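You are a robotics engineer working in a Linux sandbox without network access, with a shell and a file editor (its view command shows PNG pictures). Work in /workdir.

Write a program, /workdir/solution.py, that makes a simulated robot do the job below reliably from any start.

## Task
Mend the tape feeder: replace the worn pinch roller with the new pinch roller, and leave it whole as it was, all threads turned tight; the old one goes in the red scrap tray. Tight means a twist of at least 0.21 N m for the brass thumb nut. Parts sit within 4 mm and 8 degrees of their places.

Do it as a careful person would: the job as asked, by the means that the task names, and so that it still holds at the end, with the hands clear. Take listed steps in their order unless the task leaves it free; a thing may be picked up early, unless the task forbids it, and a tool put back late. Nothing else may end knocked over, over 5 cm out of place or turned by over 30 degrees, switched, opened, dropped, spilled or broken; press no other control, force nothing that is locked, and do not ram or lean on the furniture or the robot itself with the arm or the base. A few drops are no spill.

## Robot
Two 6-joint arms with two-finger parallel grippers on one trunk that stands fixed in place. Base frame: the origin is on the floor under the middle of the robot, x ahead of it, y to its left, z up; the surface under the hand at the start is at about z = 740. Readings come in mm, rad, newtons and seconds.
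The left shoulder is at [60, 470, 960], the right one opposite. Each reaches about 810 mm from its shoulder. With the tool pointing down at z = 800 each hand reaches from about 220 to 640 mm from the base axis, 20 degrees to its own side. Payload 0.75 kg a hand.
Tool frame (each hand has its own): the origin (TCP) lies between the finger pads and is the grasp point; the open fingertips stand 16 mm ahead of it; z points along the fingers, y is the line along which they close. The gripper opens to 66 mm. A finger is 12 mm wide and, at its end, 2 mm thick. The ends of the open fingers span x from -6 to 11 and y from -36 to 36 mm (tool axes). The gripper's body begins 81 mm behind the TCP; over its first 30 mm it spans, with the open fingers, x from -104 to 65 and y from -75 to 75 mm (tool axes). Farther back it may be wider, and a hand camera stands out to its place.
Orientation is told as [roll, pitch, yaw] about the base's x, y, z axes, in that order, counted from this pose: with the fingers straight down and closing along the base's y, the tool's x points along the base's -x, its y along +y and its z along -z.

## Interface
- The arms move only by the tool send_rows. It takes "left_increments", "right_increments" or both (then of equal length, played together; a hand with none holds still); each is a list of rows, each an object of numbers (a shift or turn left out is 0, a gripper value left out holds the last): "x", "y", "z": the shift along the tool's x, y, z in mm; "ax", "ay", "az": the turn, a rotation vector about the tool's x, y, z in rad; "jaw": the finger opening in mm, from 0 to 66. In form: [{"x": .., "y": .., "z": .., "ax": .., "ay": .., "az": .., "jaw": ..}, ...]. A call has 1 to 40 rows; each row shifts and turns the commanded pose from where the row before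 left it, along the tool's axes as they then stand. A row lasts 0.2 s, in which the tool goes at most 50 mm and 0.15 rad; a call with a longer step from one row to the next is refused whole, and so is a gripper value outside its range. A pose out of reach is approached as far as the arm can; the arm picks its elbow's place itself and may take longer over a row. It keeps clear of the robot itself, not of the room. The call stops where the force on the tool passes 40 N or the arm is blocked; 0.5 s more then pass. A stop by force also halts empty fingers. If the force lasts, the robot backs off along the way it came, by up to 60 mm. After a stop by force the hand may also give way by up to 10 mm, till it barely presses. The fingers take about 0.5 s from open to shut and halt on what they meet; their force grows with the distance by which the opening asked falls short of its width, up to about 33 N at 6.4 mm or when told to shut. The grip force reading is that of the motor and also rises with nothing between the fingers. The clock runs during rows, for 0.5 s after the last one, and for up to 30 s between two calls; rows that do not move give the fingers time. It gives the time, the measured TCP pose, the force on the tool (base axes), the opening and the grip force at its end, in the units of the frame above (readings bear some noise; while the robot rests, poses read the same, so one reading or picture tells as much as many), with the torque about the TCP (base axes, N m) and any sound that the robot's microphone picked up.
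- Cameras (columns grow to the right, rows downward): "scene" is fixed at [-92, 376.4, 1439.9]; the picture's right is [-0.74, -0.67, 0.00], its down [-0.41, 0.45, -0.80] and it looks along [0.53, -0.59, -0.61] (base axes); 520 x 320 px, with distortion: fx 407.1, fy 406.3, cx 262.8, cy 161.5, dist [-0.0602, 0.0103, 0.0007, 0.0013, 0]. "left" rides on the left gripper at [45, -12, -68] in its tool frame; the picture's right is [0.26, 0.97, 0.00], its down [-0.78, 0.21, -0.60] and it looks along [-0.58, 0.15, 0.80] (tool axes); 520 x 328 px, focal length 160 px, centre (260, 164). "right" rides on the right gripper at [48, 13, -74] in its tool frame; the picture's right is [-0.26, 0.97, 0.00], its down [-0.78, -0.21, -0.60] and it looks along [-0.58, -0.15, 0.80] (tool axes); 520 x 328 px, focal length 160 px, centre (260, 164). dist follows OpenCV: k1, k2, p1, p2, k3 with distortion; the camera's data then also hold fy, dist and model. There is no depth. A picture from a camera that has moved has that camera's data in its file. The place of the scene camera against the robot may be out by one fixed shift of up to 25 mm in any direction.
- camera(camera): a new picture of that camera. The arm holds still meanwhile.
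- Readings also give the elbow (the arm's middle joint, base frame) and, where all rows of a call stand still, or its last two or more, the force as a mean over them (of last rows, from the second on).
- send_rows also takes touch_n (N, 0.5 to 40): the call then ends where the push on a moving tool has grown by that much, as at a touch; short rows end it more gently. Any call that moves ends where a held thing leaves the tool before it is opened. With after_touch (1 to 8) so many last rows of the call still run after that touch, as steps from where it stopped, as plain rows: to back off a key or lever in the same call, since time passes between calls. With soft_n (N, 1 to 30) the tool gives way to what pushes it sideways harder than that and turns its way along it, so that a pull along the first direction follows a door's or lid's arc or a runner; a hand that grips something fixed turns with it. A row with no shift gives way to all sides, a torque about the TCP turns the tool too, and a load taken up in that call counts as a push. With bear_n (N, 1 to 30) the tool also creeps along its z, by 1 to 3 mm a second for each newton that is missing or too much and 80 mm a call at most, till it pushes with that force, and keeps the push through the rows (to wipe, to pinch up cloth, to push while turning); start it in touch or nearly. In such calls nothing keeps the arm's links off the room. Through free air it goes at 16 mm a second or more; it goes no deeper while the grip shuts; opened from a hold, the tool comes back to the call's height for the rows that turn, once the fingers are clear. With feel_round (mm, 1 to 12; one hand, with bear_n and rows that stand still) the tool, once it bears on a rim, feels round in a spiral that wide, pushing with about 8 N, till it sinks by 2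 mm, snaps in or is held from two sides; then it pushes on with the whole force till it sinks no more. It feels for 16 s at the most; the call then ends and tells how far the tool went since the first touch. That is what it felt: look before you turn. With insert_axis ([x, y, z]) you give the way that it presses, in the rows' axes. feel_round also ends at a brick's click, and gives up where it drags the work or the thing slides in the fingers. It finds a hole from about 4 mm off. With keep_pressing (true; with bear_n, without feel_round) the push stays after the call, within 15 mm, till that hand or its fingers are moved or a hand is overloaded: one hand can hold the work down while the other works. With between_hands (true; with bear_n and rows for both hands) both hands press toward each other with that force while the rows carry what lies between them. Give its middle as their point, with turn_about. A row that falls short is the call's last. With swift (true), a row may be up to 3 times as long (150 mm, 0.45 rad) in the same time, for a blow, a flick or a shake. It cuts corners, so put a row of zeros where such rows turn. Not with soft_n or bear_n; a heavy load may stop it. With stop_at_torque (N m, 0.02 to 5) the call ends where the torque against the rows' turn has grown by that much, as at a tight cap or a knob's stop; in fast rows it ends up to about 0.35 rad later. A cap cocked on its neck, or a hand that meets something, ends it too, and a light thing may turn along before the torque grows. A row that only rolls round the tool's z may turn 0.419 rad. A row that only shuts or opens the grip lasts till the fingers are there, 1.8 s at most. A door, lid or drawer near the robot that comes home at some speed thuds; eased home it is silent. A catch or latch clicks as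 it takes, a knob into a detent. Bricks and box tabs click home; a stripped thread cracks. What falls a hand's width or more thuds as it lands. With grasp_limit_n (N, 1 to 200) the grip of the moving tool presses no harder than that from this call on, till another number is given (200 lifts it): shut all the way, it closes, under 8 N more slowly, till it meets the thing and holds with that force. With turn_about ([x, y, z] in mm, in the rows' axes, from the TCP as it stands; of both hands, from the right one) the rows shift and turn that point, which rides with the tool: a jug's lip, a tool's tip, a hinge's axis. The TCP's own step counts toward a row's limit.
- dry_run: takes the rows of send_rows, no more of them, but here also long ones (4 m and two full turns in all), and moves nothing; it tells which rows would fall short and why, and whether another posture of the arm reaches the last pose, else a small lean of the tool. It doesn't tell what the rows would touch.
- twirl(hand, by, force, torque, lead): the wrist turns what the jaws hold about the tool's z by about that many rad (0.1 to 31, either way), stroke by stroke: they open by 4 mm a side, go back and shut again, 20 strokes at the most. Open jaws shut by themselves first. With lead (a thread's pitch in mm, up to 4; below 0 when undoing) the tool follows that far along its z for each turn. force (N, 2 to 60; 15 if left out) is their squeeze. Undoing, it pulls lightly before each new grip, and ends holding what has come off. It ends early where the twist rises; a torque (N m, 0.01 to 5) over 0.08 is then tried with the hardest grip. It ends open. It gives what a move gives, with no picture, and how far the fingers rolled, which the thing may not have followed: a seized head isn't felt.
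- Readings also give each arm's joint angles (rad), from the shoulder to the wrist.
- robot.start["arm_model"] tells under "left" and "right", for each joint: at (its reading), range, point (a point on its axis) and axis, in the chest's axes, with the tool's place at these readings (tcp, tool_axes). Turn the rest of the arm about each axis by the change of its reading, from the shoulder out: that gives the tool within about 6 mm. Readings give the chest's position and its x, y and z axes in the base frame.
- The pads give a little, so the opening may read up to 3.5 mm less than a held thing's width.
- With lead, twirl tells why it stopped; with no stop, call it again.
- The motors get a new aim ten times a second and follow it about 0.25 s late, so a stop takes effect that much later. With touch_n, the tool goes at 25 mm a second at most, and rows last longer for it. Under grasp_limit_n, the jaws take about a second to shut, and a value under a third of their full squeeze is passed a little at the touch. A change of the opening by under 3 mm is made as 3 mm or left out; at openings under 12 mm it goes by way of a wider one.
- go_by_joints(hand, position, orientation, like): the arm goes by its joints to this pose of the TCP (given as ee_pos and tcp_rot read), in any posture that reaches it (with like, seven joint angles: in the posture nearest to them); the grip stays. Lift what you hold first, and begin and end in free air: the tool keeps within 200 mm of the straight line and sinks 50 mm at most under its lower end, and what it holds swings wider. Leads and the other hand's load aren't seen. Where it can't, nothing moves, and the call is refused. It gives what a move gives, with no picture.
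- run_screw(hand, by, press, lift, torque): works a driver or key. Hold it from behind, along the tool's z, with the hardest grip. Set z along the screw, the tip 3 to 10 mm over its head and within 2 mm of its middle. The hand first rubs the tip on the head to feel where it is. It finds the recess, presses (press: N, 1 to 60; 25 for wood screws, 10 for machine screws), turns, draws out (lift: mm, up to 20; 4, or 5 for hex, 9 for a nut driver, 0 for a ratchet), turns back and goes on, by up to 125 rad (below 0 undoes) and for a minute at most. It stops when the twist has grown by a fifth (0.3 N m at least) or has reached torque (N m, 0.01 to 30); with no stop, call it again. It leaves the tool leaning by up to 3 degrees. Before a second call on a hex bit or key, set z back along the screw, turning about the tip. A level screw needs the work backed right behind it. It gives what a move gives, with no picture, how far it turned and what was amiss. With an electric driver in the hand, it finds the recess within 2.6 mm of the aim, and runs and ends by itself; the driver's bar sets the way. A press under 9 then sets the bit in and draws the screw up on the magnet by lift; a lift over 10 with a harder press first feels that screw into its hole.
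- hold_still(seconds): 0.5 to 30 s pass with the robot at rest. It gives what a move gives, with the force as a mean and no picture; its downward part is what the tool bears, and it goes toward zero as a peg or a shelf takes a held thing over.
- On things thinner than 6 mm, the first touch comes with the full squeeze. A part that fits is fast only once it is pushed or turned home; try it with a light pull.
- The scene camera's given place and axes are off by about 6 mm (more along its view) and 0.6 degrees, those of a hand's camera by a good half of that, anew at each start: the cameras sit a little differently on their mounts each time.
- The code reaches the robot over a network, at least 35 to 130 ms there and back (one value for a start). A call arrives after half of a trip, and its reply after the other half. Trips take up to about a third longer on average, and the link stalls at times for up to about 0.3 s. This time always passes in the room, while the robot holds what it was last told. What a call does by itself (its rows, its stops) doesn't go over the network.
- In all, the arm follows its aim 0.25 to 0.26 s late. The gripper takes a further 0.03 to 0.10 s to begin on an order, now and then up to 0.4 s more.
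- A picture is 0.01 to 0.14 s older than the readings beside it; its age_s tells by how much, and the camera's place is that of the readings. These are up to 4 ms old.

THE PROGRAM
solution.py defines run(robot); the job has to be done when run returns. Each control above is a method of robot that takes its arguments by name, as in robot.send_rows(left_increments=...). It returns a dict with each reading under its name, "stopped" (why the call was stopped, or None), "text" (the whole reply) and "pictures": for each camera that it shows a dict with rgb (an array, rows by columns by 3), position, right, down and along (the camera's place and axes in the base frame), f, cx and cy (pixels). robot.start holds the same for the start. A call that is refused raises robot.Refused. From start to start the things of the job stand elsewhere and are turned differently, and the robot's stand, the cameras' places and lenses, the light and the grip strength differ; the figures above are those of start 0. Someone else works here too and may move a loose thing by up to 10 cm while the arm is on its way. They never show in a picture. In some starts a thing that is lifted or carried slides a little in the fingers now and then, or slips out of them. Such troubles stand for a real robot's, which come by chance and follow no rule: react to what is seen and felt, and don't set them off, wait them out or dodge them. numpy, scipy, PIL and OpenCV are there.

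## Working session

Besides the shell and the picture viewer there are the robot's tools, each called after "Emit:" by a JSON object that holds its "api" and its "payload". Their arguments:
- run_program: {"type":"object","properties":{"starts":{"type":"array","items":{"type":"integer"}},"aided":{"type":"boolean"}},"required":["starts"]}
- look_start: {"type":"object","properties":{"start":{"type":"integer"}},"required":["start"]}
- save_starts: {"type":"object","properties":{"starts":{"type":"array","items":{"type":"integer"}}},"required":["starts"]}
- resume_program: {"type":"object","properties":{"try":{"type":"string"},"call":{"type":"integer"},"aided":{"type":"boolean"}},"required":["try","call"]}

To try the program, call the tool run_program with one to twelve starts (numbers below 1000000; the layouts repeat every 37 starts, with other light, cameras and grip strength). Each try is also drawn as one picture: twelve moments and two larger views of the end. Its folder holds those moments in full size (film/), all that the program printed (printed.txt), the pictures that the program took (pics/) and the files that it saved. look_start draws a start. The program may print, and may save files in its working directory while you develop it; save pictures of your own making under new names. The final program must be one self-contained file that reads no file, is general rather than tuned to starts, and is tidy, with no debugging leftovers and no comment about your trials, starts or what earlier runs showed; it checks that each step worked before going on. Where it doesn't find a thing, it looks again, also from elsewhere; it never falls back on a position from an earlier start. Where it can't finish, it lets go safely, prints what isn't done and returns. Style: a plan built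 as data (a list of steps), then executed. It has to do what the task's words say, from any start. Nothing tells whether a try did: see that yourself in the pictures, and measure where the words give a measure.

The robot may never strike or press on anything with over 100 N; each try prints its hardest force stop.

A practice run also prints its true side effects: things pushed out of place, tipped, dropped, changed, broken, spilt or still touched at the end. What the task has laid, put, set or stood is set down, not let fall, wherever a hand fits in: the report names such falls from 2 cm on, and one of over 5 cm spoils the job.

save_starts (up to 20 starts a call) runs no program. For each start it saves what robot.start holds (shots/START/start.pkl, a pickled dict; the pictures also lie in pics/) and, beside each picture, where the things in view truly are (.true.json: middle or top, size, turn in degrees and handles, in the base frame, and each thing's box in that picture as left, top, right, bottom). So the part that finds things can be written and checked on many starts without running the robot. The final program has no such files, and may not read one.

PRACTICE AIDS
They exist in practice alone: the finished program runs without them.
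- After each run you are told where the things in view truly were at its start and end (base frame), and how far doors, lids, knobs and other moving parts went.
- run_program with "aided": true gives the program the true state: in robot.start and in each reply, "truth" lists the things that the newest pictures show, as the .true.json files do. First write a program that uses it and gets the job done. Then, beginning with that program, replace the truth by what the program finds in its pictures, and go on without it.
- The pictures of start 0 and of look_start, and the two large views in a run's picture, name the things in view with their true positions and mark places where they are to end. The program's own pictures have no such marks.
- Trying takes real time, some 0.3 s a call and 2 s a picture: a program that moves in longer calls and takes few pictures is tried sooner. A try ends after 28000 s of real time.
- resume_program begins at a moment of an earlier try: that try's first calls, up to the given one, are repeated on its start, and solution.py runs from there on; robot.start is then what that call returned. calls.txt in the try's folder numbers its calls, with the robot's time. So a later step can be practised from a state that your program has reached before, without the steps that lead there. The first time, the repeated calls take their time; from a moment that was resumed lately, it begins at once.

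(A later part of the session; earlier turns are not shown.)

```bash
cd /workdir/src && wc -l *.py && cat mk && cat a_geom.py b_shapes.py
```

```text
  134 a_geom.py
  154 b_shapes.py
  144 c_vision.py
  260 d_robot.py
  158 e_cell.py
  188 f_find.py
  117 g_ways.py
  307 h_steps.py
  154 i_plan.py
  103 z_dev.py
 1719 total
#!/bin/bash
cd /workdir/src; cat [a-i]_*.py z_dev.py $1 > ../solution.py; python3 -c "import ast;ast.parse(open('/workdir/solution.py').read())"
"""Mends the tape feeder: swaps its pinch roller and closes it up again.

Lengths are in mm and angles in rad. Poses are 4 x 4 matrices.
"""
import contextlib
import copy
import functools

import cv2
import numpy as np
from scipy.spatial.transform import Rotation

TABLE = 740.0
HANDS = ("left", "right")


# ---------------------------------------------------------------- geometry

def turn(vector):
    return Rotation.from_rotvec(vector).as_matrix()


def rx(a):
    c, s = np.cos(a), np.sin(a)
    return np.array([[1.0, 0, 0], [0, c, -s], [0, s, c]])


def ry(a):
    c, s = np.cos(a), np.sin(a)
    return np.array([[c, 0, s], [0, 1.0, 0], [-s, 0, c]])


def rz(a):
    c, s = np.cos(a), np.sin(a)
    return np.array([[c, -s, 0], [s, c, 0], [0, 0, 1.0]])


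def frame(place=(0, 0, 0), axes=np.eye(3)):
    T = np.eye(4)
    T[:3, :3], T[:3, 3] = axes, place
    return T


def shift(x=0, y=0, z=0):
    return frame((x, y, z))


def raised(T, dz):
    return shift(z=dz) @ T


def inv(T):
    return frame(-T[:3, :3].T @ T[:3, 3], T[:3, :3].T)


def carry(T, points):
    return np.asarray(points) @ T[:3, :3].T + T[:3, 3]


def at_height(places, z):
    return np.concatenate([places, np.full((*np.shape(places)[:-1], 1), z)], -1)


def levelled(T):
    return frame(T[:3, 3], rz(bearing(T[:3, 0])))


def from_vector(v):
    return frame(v[:3], turn(v[3:]))


def to_vector(T):
    return np.r_[T[:3, 3], Rotation.from_matrix(T[:3, :3]).as_rotvec()]


def wrap(a, period=2 * np.pi):
    return (a + period / 2) % period - period / 2


def bearing(v):
    return np.arctan2(v[1], v[0])


def norm(v):
    return np.linalg.norm(v, axis=-1)


def slopes(f, x, steps):
    """Jacobian of f at x by forward differences."""
    f0 = f(x)
    return np.stack([(f(x + d) - f0) / d.sum() for d in np.eye(len(x)) * steps], -1)


# -------------------------------------------------------------- kinematics

DOWN = np.diag([-1.0, 1, -1])
SIDE = {"left": -1, "right": 1}
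SHOULDER = {h: np.array([60.0, -470.0 * s, 960.0]) for h, s in SIDE.items()}
UPPER_ARM = np.array([60.0, 0, 300.0])
FOREARM, WRIST = 300.0, 199.8


def forward(hand, q):
    s = SIDE[hand]
    swing = rz(s * q[0])
    forearm = swing @ ry(q[1] + q[2])
    axes = forearm @ rz(s * q[3]) @ ry(q[4]) @ rz(s * q[5])
    place = SHOULDER[hand] + swing @ ry(q[1]) @ UPPER_ARM + forearm[:, 2] * FOREARM + axes[:, 2] * WRIST
    return frame(place, axes)


def wrist_of(hand, T):
    return T[:3, 3] - T[:3, 2] * WRIST - SHOULDER[hand]


def inverse(hand, T, roll=0.0):
    """Joint angles for a tool pose, the last one taken nearest to roll."""
    s, w = SIDE[hand], wrist_of(hand, T)
    upper, crank = norm(UPPER_ARM), np.arctan2(UPPER_ARM[0], UPPER_ARM[2])
    bend = np.arccos(np.clip((w @ w - upper ** 2 - FOREARM ** 2) / (2 * upper * FOREARM), -1, 1))
    lift = np.arctan2(norm(w[:2]), w[2]) - np.arctan2(FOREARM * np.sin(bend), upper + FOREARM * np.cos(bend))
    M = (rz(bearing(w)) @ ry(lift + bend)).T @ T[:3, :3]
    last = s * np.arctan2(M[2, 1], -M[2, 0])
    return np.array([s * bearing(w), lift - crank, bend + crank, s * bearing(M[:, 2]),
                     np.arccos(np.clip(M[2, 2], -1, 1)), roll + wrap(last - roll)])


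def gravity_levers(q):
    """Rough share of the arm's weight that each joint bears."""
    elbow = UPPER_ARM[0] * np.cos(q[1]) + UPPER_ARM[2] * np.sin(q[1])
    wrist, tool = FOREARM * np.sin(q[1] + q[2]), 100 * np.sin(q[1] + q[2] + q[4])
    return np.array([0, 1.6 * elbow + 1.2 * wrist + 0.8 * tool, 1.2 * wrist + 0.8 * tool, 0, 0.8 * tool, 0]) / 600


# ------------------------------------------------------------------ shapes

class Solid:
    """Convex body spanned between two rings of corners."""

    def __init__(self, A, B, paint, smooth=False):
        A, B = np.array(A, float), np.array(B, float)
        n, middle = len(A), (A.mean(0) + B.mean(0)) / 2

        def outward(N, P):
            return N / norm(N)[:, None] * np.sign(np.sum(N * (P - middle), 1))[:, None]

        sides = outward(np.cross(np.roll(A, -1, 0) - A, B - A), A)
        U, V = [np.tile(outward(np.cross(X[1] - X[0], X[2] - X[1])[None], X[:1]), (n, 1)) for X in (A, B)]
        self.normals = np.vstack([sides, U[:1], V[:1]])
        self.offsets = np.sum(self.normals * np.vstack([A, A[:1], B[:1]]), 1)
        self.starts, self.ends = np.vstack([A, B, A]), np.vstack([np.roll(A, -1, 0), np.roll(B, -1, 0), B])
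        self.face1, self.face2 = np.vstack([sides] * 3), np.vstack([U, V, np.roll(sides, 1, 0)])
        self.smooth = np.r_[np.zeros(2 * n, bool), np.full(n, smooth)]
        self.corners, self.paint = np.vstack([A, B]), paint

    def moved(self, T):
        return Solid(*np.split(carry(T, self.corners), 2), self.paint, self.smooth[-1])

    def distance(self, points):
        """How far the points lie outside the nearest face; below zero inside."""
        return (points @ self.normals.T - self.offsets).max(-1)


def prism(outline, axis, span, paint, smooth=False):
    rings = [np.roll(np.c_[np.array(outline, float), np.full(len(outline), float(w))], axis + 1, 1) for w in span]
    return Solid(*rings, paint, smooth)


def box(x, y, z, paint):
    return prism([(x[0], y[0]), (x[1], y[0]), (x[1], y[1]), (x[0], y[1])], 2, z, paint)


def rod(middle, radius, axis, span, paint, n=24):
    a, r = np.arange(n) * 2 * np.pi / n, radius / (1 - (np.pi / n) ** 2 / 3)
    return prism(np.c_[middle[0] + r * np.cos(a), middle[1] + r * np.sin(a)], axis, span, paint, True)


class Model:
    """Solids with points sampled along their edges."""

    def __init__(self, solids, gap=3.0):
        def joined(key):
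            return np.concatenate([getattr(s, key) for s in solids])

        a, b = joined("starts"), joined("ends")
        length = norm(b - a)
        counts = np.maximum(1, np.round(length / gap)).astype(int)
        edge = np.repeat(np.arange(len(a)), counts)
        part = np.concatenate([(np.arange(k) + 0.5) / k for k in counts])
        self.solids = solids
        self.points = a[edge] + (b - a)[edge] * part[:, None]
        self.tangents = ((b - a) / length[:, None])[edge]
        self.face1, self.face2, self.smooth = joined("face1")[edge], joined("face2")[edge], joined("smooth")[edge]
        self.owner = np.repeat(np.arange(len(solids)), [len(s.starts) for s in solids])[edge]

    def hides(self, points, eye, owner=None):
        rays = (eye - points) / norm(eye - points)[:, None]
        hidden = np.zeros(len(points), bool)
        for i, solid in enumerate(self.solids):
            rate = rays @ solid.normals.T
            t = (solid.offsets - points @ solid.normals.T) / np.where(abs(rate) < 1e-9, 1e-9, rate)
            enter, leave = np.where(rate < 0, t, -1e9).max(1), np.where(rate >= 0, t, 1e9).min(1)
            hit = leave > np.maximum(enter, 0) + 0.3
            hidden |= hit if owner is None else hit & (owner != i)
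        return hidden

    def visible(self, eye, outline_only=False):
        front1, front2 = [np.sum((eye - self.points) * n, 1) > 0 for n in (self.face1, self.face2)]
        i = np.flatnonzero(np.where(self.smooth | outline_only, front1 != front2, front1 | front2))
        return i[~self.hides(self.points[i], eye, self.owner[i])]


# The feeder's own frame lies on the table under its middle, with x along the bridge.
POST_X, STUD_TOP, CHEEK_TOP = 70.0, 108.0, 81.4


def frame_solids():
    solids = [box((-87.2, 87.2), (-56.8, 56.8), (0, 11.5), "blue"), rod((0, 32), 16, 0, (-35, 35), "steel")]
    for s in (-1, 1):
        for t in (-1, 1):
            cheek = [(8.5, 11.5), (33.8, 11.5), (33.8, 49.4), (22, CHEEK_TOP), (9.8, CHEEK_TOP), (8.5, 76)]
            solids.append(prism(np.multiply(cheek, (t, 1)), 0, (s * 38.1, s * 51.8), "blue"))
        solids.append(box((-38.1, 38.1), (s * 21, s * 54.9), (44, 45.9), "white"))
        solids.append(rod((s * POST_X, 0), 7.8, 2, (11.5, 87.1), "steel"))
        solids.append(rod((s * POST_X, 0), 2.9, 2, (87.1, STUD_TOP - 0.7), "steel", 12))
    return solids


def nut_solids():
    return [rod((0, 0), 13.7, 2, (-6, 6), "brass"), rod((0, 0), 3.2, 2, (-6.05, 6.05), "hole", 16)]


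def bridge_solids():
    solids = [box((-84.9, 84.9), (-14, 14), (-5, 5), "white")]
    for s in (-1, 1):
        solids.append(rod((s * POST_X, 0), 3.4, 2, (-5.05, 5.05), "hole", 16))
        solids.append(box((s * 39, s * 51), (-7, 7), (-17, -5), "steel"))
    return solids


def roller_solids(paint):
    return [rod((0, 0), 17.9, 0, (-35.2, 35.2), paint), rod((0, 0), 7.4, 0, (-55, 55), "brass")]


def tray_solids():
    solids = [box((-84, 84), (-59, 59), (0, 4), "red")]
    for s in (-1, 1):
        solids.append(prism([(s * 51, 0), (s * 56, 0), (s * 66, 38), (s * 61, 38)], 0, (-85, 85), "red"))
        solids.append(prism([(0, s * 76), (0, s * 81), (38, s * 91), (38, s * 86)], 1, (-60, 60), "red"))
        solids.append(box((-92, 92), (s * 61, s * 72), (36, 41), "red"))
        solids.append(box((s * 86, s * 97), (-67, 67), (36, 41), "red"))
    return solids


def rest_solids():
    forks = [box((s * 39, s * 51), (-16, 16), (6, 30), "wood") for s in (-1, 1)]
    return [box((-62.5, 62.5), (-27.5, 27.5), (0, 6), "wood"), *forks]


def leaflet_solids():
    return [box((-210, 210), (-96, 96), (0, 2), "paper"), prism([(-96, 0), (96, 0), (60, 265)], 0, (-210, 210), "paper")]


def finger_ring(opening, side, back, extra=0.0):
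    """The four corners of a finger's cross-section, so far back from its end."""
    x = (-1.45 - 0.358 * back, 8.26 + 0.203 * back)
    y = (opening / 2 + 0.08 + 0.099 * back, opening / 2 + 1.88 + 0.437 * back + extra)
    return [(x[i], side * y[j], 16 - back) for i, j in ((0, 0), (1, 0), (1, 1), (0, 1))]


def finger_solids(opening, near=(0, 0.0), far=(40, 0.0)):
    return [Solid(finger_ring(opening, s, *near), finger_ring(opening, s, *far), "black") for s in (-1, 1)]


def knuckle_solids(opening):
    return finger_solids(opening, (38, 0), (52, 10)) + finger_solids(opening, (52, 10), (85, 4))


def gripper_points(opening):
    """Points on the outside of the fingers, and points on the gripper's body and camera."""
    fingers = [finger_ring(opening, s, back, 7 * (back > 45)) for s in (-1, 1) for back in (0, 8, 16, 26, 38, 55, 75)]
    x, y = np.mgrid[-104:65:11j, -75:75:9j].reshape(2, -1)
    return np.concatenate(fingers), np.vstack([np.c_[x, y, np.full(len(x), -81)], [(62, 0, -60)]])


ROBOT_FRONT = [box((-200, 165), (-700, 700), (600, 890), "black"), box((-200, 130), (-700, 700), (890, 980), "black")]
```

```bash
cd /workdir/src && cat c_vision.py d_robot.py
```

```text
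# ------------------------------------------------------------------ vision

def sample(image, pixels):
    x, y = pixels[..., 0].astype(np.float32), pixels[..., 1].astype(np.float32)
    return cv2.remap(image, x, y, cv2.INTER_LINEAR, borderMode=cv2.BORDER_REPLICATE)


class View:
    """One picture with its camera's data."""

    def __init__(self, data):
        self.data, self.rgb = data, np.ascontiguousarray(data["rgb"])
        U, _, V = np.linalg.svd(np.c_[data["right"], data["down"], data["along"]])
        self.given = frame(data["position"], U @ V)
        r, g, b = np.moveaxis(np.sqrt(self.rgb.astype(np.float32) / 255) * 100, 2, 0)
        layers = (((r + g + b) / 3, 0.6), (1.5 * (r - g), 0.9), (1.5 * (b - (r + g) / 2), 0.9))
        self.tones = np.dstack([cv2.GaussianBlur(layer, (0, 0), blur) for layer, blur in layers])
        self.blocked = np.zeros(self.rgb.shape[:2], np.uint8)
        self.hand = None

    def project(self, points):
        d, depth = self.data, np.maximum(points[..., 2], 1e-3)
        x, y = points[..., 0] / depth, points[..., 1] / depth
        if "dist" in d:
            k1, k2, p1, p2, k3 = d["dist"]
            r = np.minimum(x * x + y * y, 1.5)
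            g = 1 + k1 * r + k2 * r ** 2 + k3 * r ** 3
            x, y = x * g + 2 * p1 * x * y + p2 * (r + 2 * x * x), y * g + p1 * (r + 2 * y * y) + 2 * p2 * x * y
        return np.stack([d["cx"] - 0.5 + d["f"] * x, d["cy"] - 0.5 + d.get("fy", d["f"]) * y], -1)

    def silhouette(self, solids, T, margin=0):
        """The pixels that these solids cover, when T carries them into the camera's axes."""
        mask = np.zeros(self.blocked.shape, np.uint8)
        for solid in solids:
            points = carry(T, solid.corners)
            if points[:, 2].max() > 10:
                pixels = self.project(np.c_[points[:, :2], np.maximum(points[:, 2], 3)])
                cv2.fillConvexPoly(mask, cv2.convexHull(np.round(pixels * 4).astype(np.int32)), 1, shift=2)
        return cv2.dilate(mask, np.ones((2 * margin + 1,) * 2))

    def without(self, solids, T):
        """The same picture with these solids blocked out."""
        view = copy.copy(self)
        view.blocked = np.maximum(self.blocked, self.silhouette(solids, T, 2))
        return view

    def free(self, points, margin=3):
        """Which points (camera axes) fall in the picture, clear of the fingers."""
        pixels, (height, width) = self.project(points), self.blocked.shape
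        ok = (points[..., 2] > 15) & np.all((pixels > margin) & (pixels < (width - 1 - margin, height - 1 - margin)), -1)
        columns, rows = np.round(pixels[ok]).astype(int).T
        ok[ok] = self.blocked[rows, columns] == 0
        return ok

    def edge_lines(self, model, T, i):
        """Pixel, direction, normal and foreshortening of the model's edge points i."""
        pixels = self.project(carry(T, model.points[i]))
        along = self.project(carry(T, model.points[i] + 0.5 * model.tangents[i])) - pixels
        length = norm(along) + 1e-9
        along /= length[:, None]
        return pixels, along, np.c_[-along[:, 1], along[:, 0]], length


def peak_between(values, k):
    """Height of each row's peak k and its offset in samples."""
    a, b, c = [values[np.arange(len(k)), k + d] for d in (-1, 0, 1)]
    return b, 0.5 * np.clip((a - c) / np.minimum(a - 2 * b + c, -1e-6), -1, 1)


def match_edges(view, model, T, reach):
    """Pairs the model's visible edge points with the nearest clear edges of the picture."""
    i = model.visible(inv(T)[:3, 3])
    i = i[view.free(carry(T, model.points[i]))]
    if not len(i):
        return i, np.zeros((0, 2)), np.zeros((0, 2)), np.zeros(0)
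    pixels, along, across, length = view.edge_lines(model, T, i)
    steps = np.arange(-reach - 1, reach + 1.01, 0.5)
    grid = pixels[:, None] + steps[None, :, None] * across[:, None]
    profile = sum(sample(view.tones, grid + k * along[:, None]) for k in (-1, 0, 1)) / 3
    rise, steps = norm(profile[:, 2:] - profile[:, :-2]), steps[1:-1]
    peaks = (rise[:, 1:-1] >= rise[:, :-2]) & (rise[:, 1:-1] > rise[:, 2:])
    score = peaks * np.minimum(rise[:, 1:-1], 8) * np.exp(-0.5 * (steps[1:-1] / (0.6 * reach)) ** 2)
    k = score.argmax(1) + 1
    height, offset = peak_between(rise, k)
    weight = np.clip((height - 1.2) / 4, 0, 1) * (score.max(1) > 0) * np.minimum(1, 3 * length)
    return i, pixels + (steps[k] + 0.5 * offset)[:, None] * across, across, weight


def fit_model(view, model, guess, spread, reaches, match=match_edges, start=None):
    """Fits a model's pose in the camera's frame; spread is the covariance of the guess.

    Gives the pose, the share of edges that agree and the information that the picture holds.
    """
    T, prior = guess if start is None else start, np.linalg.inv(spread)
    for reach in reaches:
        i, pixels, across, weight = match(view, model, T, reach)

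        def misses(v):
            return np.sum((view.project(carry(T @ from_vector(v), model.points[i])) - pixels) * across, 1)

        J = slopes(misses, np.zeros(6), 1e-4)
        for _ in range(3):
            r = misses(np.zeros(6))
            w = weight / (1 + (4 * r / reach) ** 2) ** 2 / (0.5 * reach) ** 2
            information = J.T @ (J * w[:, None])
            pull = J.T @ (w * r) + prior @ to_vector(inv(guess) @ T)
            T = T @ from_vector(-np.linalg.solve(information + prior, pull))
    return T, np.sum(weight * (abs(r) < 0.7)) / max(20, len(weight)), information


def finger_outline(view, model, T):
    """Edge points on the outline of the fingers' ends, with their pixels and outward normals."""
    i = model.visible(inv(T)[:3, 3], outline_only=True)
    i = i[model.points[i, 2] > -23]
    pixels, _, across, _ = view.edge_lines(model, T, i)
    middles = view.project(carry(T, [s.corners.mean(0) for s in model.solids]))[model.owner[i]]
    return i, pixels, across * np.sign(np.sum((pixels - middles) * across, 1))[:, None]


def unlike_fingers(view):
    """Low on the dark, colourless fingers and high on what lies behind them."""
    return np.minimum(view.tones[..., 0], 70) + norm(view.tones[..., 1:])


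def search_fingers(view, model, T):
    """The shift of the tool's pose that puts the fingers' outline on the strongest steps."""
    i, _, across = finger_outline(view, model, T)
    image = cv2.GaussianBlur(unlike_fingers(view), (0, 0), 0.8)
    shifts = np.mgrid[-10:10.1:1, -10:10.1:1, -18:18.1:1.5].reshape(3, -1).T
    pixels = view.project(carry(T, model.points[i][None, ::2] + shifts[:, None]))
    steps = sample(image, pixels + 1.5 * across[::2]) - sample(image, pixels - 1.5 * across[::2])
    return T @ shift(*shifts[np.clip(steps, -10, 30).mean(1).argmax()])


def match_fingers(view, model, T, reach):
    i, pixels, across = finger_outline(view, model, T)
    steps = np.arange(-reach - 1, reach + 1.01, 0.5)
    profile = sample(view.tones[..., 0], pixels[:, None] + steps[None, :, None] * across[:, None])
    rise = profile[:, 2:] - profile[:, :-2]
    k = rise[:, 1:-1].argmax(1) + 1
    height, offset = peak_between(rise, k)
    return i, pixels + (steps[k + 1] + 0.5 * offset)[:, None] * across, across, np.clip((height - 5) / 5, 0, 1)


# ------------------------------------------------------------------- robot

REACH = 597.0
CLEAR = TABLE + 160


class Trouble(Exception):
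    """A step did not do what it should."""


class Calibration:
    """Joint offsets, sag and camera mounts of both arms, and the feeder's place, as one Kalman filter."""

    BLOCK = {"left": 0, "right": 15}
    ARM_SPREAD = [0.02, 0.025, 0.02, 0.04, 0.03, 0.04, 0.007, 0.007, 0.007, 3, 3, 5, 0.004, 0.004, 0.004]
    FEEDER = slice(30, 33)

    def __init__(self, mounts):
        self.mounts, self.x = mounts, np.zeros(33)
        self.P = np.diag(np.r_[self.ARM_SPREAD, self.ARM_SPREAD, 1, 1, 1] ** 2.0)
        for hand in HANDS:
            q = np.array([0.8, 0.5, 1.4, 0, 1.2, 0])
            self.update(lambda x: self.tool(hand, q, x)[:3, 3] - forward(hand, q)[:3, 3], np.eye(3) / 7 ** 2)

    def arm(self, hand, x=None):
        return (self.x if x is None else x)[self.BLOCK[hand]:self.BLOCK[hand] + 15]

    def offsets(self, hand, q, x=None):
        y = self.arm(hand, x)
        return y[:6] + np.array([0, y[6], y[7], 0, y[8], 0]) * gravity_levers(q)

    def tool(self, hand, q, x=None):
        return forward(hand, q + self.offsets(hand, q, x))

    def mount(self, hand, x=None):
        y, given = self.arm(hand, x), self.mounts[hand]
        return frame(given[:3, 3] + y[9:12], turn(y[12:]) @ given[:3, :3])

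    def camera(self, hand, q, x=None):
        return self.tool(hand, q, x) @ self.mount(hand, x)

    def feeder(self, x=None):
        px, py, yaw = (self.x if x is None else x)[self.FEEDER]
        return frame((px, py, TABLE), rz(yaw))

    def put_feeder(self, place, yaw):
        self.x[self.FEEDER] = *place[:2], yaw
        self.P[self.FEEDER], self.P[:, self.FEEDER] = 0, 0
        self.loosen_feeder(8, 0.03)

    def loosen_feeder(self, mm, rad):
        self.P[self.FEEDER, self.FEEDER] += np.diag([mm, mm, rad]) ** 2

    def predict(self, pose_of):
        """A pose that depends on the state, with its covariance."""
        T = pose_of(self.x)
        J = slopes(lambda x: to_vector(inv(T) @ pose_of(x)), self.x, 1e-5)
        return T, J @ self.P @ J.T

    def update(self, misses, information):
        x, prior = self.x, np.linalg.inv(self.P)
        for _ in range(2):
            J = slopes(misses, x, 1e-5)
            P = np.linalg.inv(prior + J.T @ information @ J)
            x = x - P @ (J.T @ information @ misses(x) + prior @ (x - self.x))
        self.x, self.P = x, (P + P.T) / 2

    def observe(self, pose_of, seen, information, floor):
        noise = np.linalg.inv(information + 1e-6 * np.eye(6)) + np.diag(floor) ** 2
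        self.update(lambda x: to_vector(inv(seen) @ pose_of(x)), np.linalg.inv(noise))


class Hand:
    """Moves one arm to true poses, making up for the play that friction leaves in its joints."""

    PLAY = np.array([[-3, -11.5, -7, -3, -5, -5], [3, 8, 5, 3, 5, 5]]) / 1000
    PLAY_BY_LOAD = np.array([[0, -31, -11, 0, 0, 0], [0, -10, -6, 0, 0, 0]]) / 1000
    LEVER = np.array([500, 500, 350, 200, 200, 70])
    SPARE = np.array([0.1, 0.035, 0.1, 0.1, 0.06, 0.15])

    def __init__(self, cell, name):
        self.cell, self.name, self.held = cell, name, None
        self.aim, self.adrift, self.extra_play = self.joints(), True, np.zeros((2, 6))
        ranges = np.delete(cell.robot.start["arm_model"][name]["range"], 2, 0)
        self.low, self.high = ranges[:, 0] + self.SPARE, ranges[:, 1] - self.SPARE

    def reading(self, key):
        return self.cell.state[f"{self.name}_{key}"]

    def read_pose(self):
        return frame(self.reading("ee_pos"), Rotation.from_euler("xyz", self.reading("tcp_rot")).as_matrix() @ DOWN)

    def joints(self):
        return inverse(self.name, self.read_pose(), self.reading("joint angles")[6])

    def pose(self):
        return self.cell.calibration.tool(self.name, self.joints())

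    def play(self, q):
        """How far the aim has to lie below and above each joint's angle before the joint turns."""
        return self.PLAY + self.PLAY_BY_LOAD * gravity_levers(q) + self.extra_play

    def joints_for(self, T):
        q = inverse(self.name, T)
        return q - self.cell.calibration.offsets(self.name, q)

    def reaches(self, T, spare=0):
        if norm(wrist_of(self.name, T)) > REACH - spare:
            return False
        q = self.joints_for(T)
        return bool(np.all((q > self.low + 0.005 * spare) & (q < self.high - 0.005 * spare)))

    def within_reach(self, T):
        """The pose T, leaning about the tool's point as far as it takes to reach it."""
        facing = rz(bearing(T[:3, 3] - SHOULDER[self.name]))
        for lean in np.arange(0, 0.9, 0.02):
            leaning = frame(T[:3, 3], facing @ ry(-lean) @ facing.T @ T[:3, :3])
            if self.reaches(leaning, -2):
                return leaning
        raise Trouble(f"the {self.name} arm does not reach that far")

    def tool_at(self, place, yaw=0.0, lean=0.0):
        """A downward tool pose whose yaw and outward lean are counted from the arm's own direction."""
        return frame(place, rz(bearing(place - SHOULDER[self.name])) @ ry(-lean) @ rz(yaw) @ DOWN)

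    def miss(self, T):
        now = self.pose()
        return np.r_[now[:3, 3] - T[:3, 3], Rotation.from_matrix(now[:3, :3] @ T[:3, :3].T).as_rotvec()]

    def rows_to(self, aim, step=35, angle=0.14):
        """Rows that take the arm's aim to these joint angles; the wrist keeps its course about the shoulder."""
        def spread(q):
            w = wrist_of(self.name, forward(self.name, q))
            return np.array([q[0], norm(w[:2]), w[2], q[3], q[1] + q[2] + q[4], q[5]])

        def pose(c):
            wrist = SHOULDER[self.name] + rz(SIDE[self.name] * c[0]) @ (c[1], 0, c[2])
            q = inverse(self.name, frame(wrist + (0, 0, WRIST)))
            return forward(self.name, [*q[:3], c[3], c[4] - q[1] - q[2], c[5]])

        a, b, n = spread(self.aim), spread(aim), 1
        while True:
            poses = [pose(a + (b - a) * k / n) for k in range(n + 1)]
            moves = np.array([to_vector(inv(A) @ B) for A, B in zip(poses, poses[1:])])
            excess = max(norm(moves[:, :3]).max() / step, norm(moves[:, 3:]).max() / angle)
            if excess <= 1:
                self.aim = aim
                return [dict(zip(("x", "y", "z", "ax", "ay", "az"), map(float, v))) for v in moves]
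            n = max(n + 1, int(n * excess))

    def anchor(self):
        """Tells the robot the aim outright, so that the rows count from a known pose again."""
        T = forward(self.name, self.aim)
        with contextlib.suppress(Trouble):
            self.cell.call("go_by_joints", hand=self.name, position=T[:3, 3].tolist(),
                           orientation=Rotation.from_matrix(T[:3, :3] @ DOWN).as_euler("xyz").tolist(),
                           like=np.insert(self.aim, 2, 0).tolist())
            self.adrift = False

    def send(self, rows, **options):
        try:
            for k in range(0, len(rows), 40):
                reply = self.cell.call("send_rows", **{f"{self.name}_increments": rows[k:k + 40]}, **options)
                if reply["stopped"]:
                    raise Trouble(reply["stopped"].split(": ")[-1].split(";")[0])
                if "as far as the arm can" in reply["text"]:
                    raise Trouble(f"the {self.name} arm could not get there")
        except Trouble:
            self.aim, self.adrift = self.joints(), True
            raise

    def move(self, *poses, step=35, angle=0.14, jaw=None, **options):
        """Leads the tool through these poses, taking up each joint's play before it has to turn."""
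        rows, last = [], self.joints()
        for T in poses:
            goal = self.joints_for(T)
            way = np.sign(goal - last) * (abs(goal - last) * self.LEVER > 0.2)
            play = np.choose(way > 0, self.play(goal))
            slack = way * np.maximum(way * (last + np.choose(way > 0, self.play(last)) - self.aim) - 0.002, 0)
            if max(abs(slack) * self.LEVER) > 1:
                rows += self.rows_to(self.aim + slack)
            rows += self.rows_to(np.where(way == 0, self.aim, goal + play), step, angle)
            last = np.where(way == 0, last, goal)
        if jaw is not None:
            rows[0]["jaw"] = float(jaw)
        self.send(rows, **options)

    def travel(self, T, jaw=None):
        """Goes up, across above everything on the table, and down to the pose T."""
        now, poses = self.pose(), []
        if now[2, 3] < CLEAR - 10:
            poses += [self.within_reach(raised(now, dz)) for dz in np.linspace(0, CLEAR - now[2, 3], 3)[1:]]
        if self.adrift:
            self.move(*poses)
            self.anchor()
            poses = []
        poses += [self.within_reach(raised(T, dz)) for dz in np.unique(np.linspace(0, max(0, CLEAR - T[2, 3]), 3))[::-1]]
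        self.move(*poses, jaw=jaw)

    def nudge(self, T, step=15):
        """A short move through free air, from which the play is learnt."""
        goal, before = self.joints_for(T), self.joints()
        self.move(T, step=step, angle=0.07)
        left = goal - self.joints()
        for j in np.flatnonzero((abs(goal - before) * self.LEVER > 0.2) & (abs(goal - before) < 0.08)):
            self.extra_play[int(goal[j] > before[j]), j] += np.clip(left[j], -0.005, 0.005) * 0.6
        self.extra_play = np.clip(self.extra_play, -0.01, 0.01)

    def settle(self, T, flat=0.8, height=1.2, tilt=0.015, tries=8):
        for _ in range(tries):
            miss = self.miss(T)
            if norm(miss[:2]) < flat and abs(miss[2]) < height and norm(miss[3:]) < tilt:
                return
            self.nudge(T)
        if norm(self.miss(T)[:3]) > 5:
            raise Trouble(f"the {self.name} hand is held up")

    def lower(self, T, step=2.0):
        """Goes straight down to T in short steps, or till something bears the tool."""
        free = np.clip(self.reading("wrist_force")[2], 3, 10)
        gap = self.miss(T)[2]
        for dz in np.linspace(gap, 0, int(abs(gap) / step) + 2)[1:]:
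            self.move(raised(T, dz), step=3)
            if self.miss(raised(T, dz))[2] / 6 + (self.reading("wrist_force")[2] - free) / 8 > 1:
                return

    def lift(self, height, step=4.0):
        """Goes straight up in short steps. Tells whether nothing held the tool back."""
        start = self.pose()
        for dz in np.linspace(0, height, int(height / step) + 2)[1:]:
            self.move(raised(start, dz), step=4)
            if -self.miss(raised(start, dz))[2] / 30 - (self.reading("wrist_force")[2] + 8) / 26 > 1:
                return False
        return True

    def withdraw(self):
        self.move(*[self.within_reach(raised(self.pose(), dz)) for dz in (15, 35)], step=10)

    def slacken(self):
        """Rows that put the aim in the middle of the joints' play, so that friction holds the arm still."""
        return self.rows_to(self.joints() + self.play(self.joints()).mean(0))

    def roll(self, angle, jaw=None, **options):
        rows = [] if jaw is None else [*self.slacken(), {"jaw": float(jaw)}]
        count = int(np.ceil(abs(angle) / 0.41))
        self.aim = self.aim + np.r_[np.zeros(5), angle * SIDE[self.name]]
        self.send(rows + [{"az": float(angle / count)} for _ in range(count)], **options)

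    def jaw(self, opening):
        self.send([*self.slacken(), {"jaw": float(opening)}])

    def look(self):
        view = View(self.cell.call("camera", camera=self.name)["pictures"][self.name])
        read = view.given @ inv(self.cell.calibration.mounts[self.name])
        view.hand, view.joints = self.name, inverse(self.name, read, self.reading("joint angles")[6])
        view.opening = self.reading("opening")
        fingers = finger_solids(view.opening) + knuckle_solids(view.opening)
        return view.without(fingers, inv(self.cell.calibration.mount(self.name)))
```

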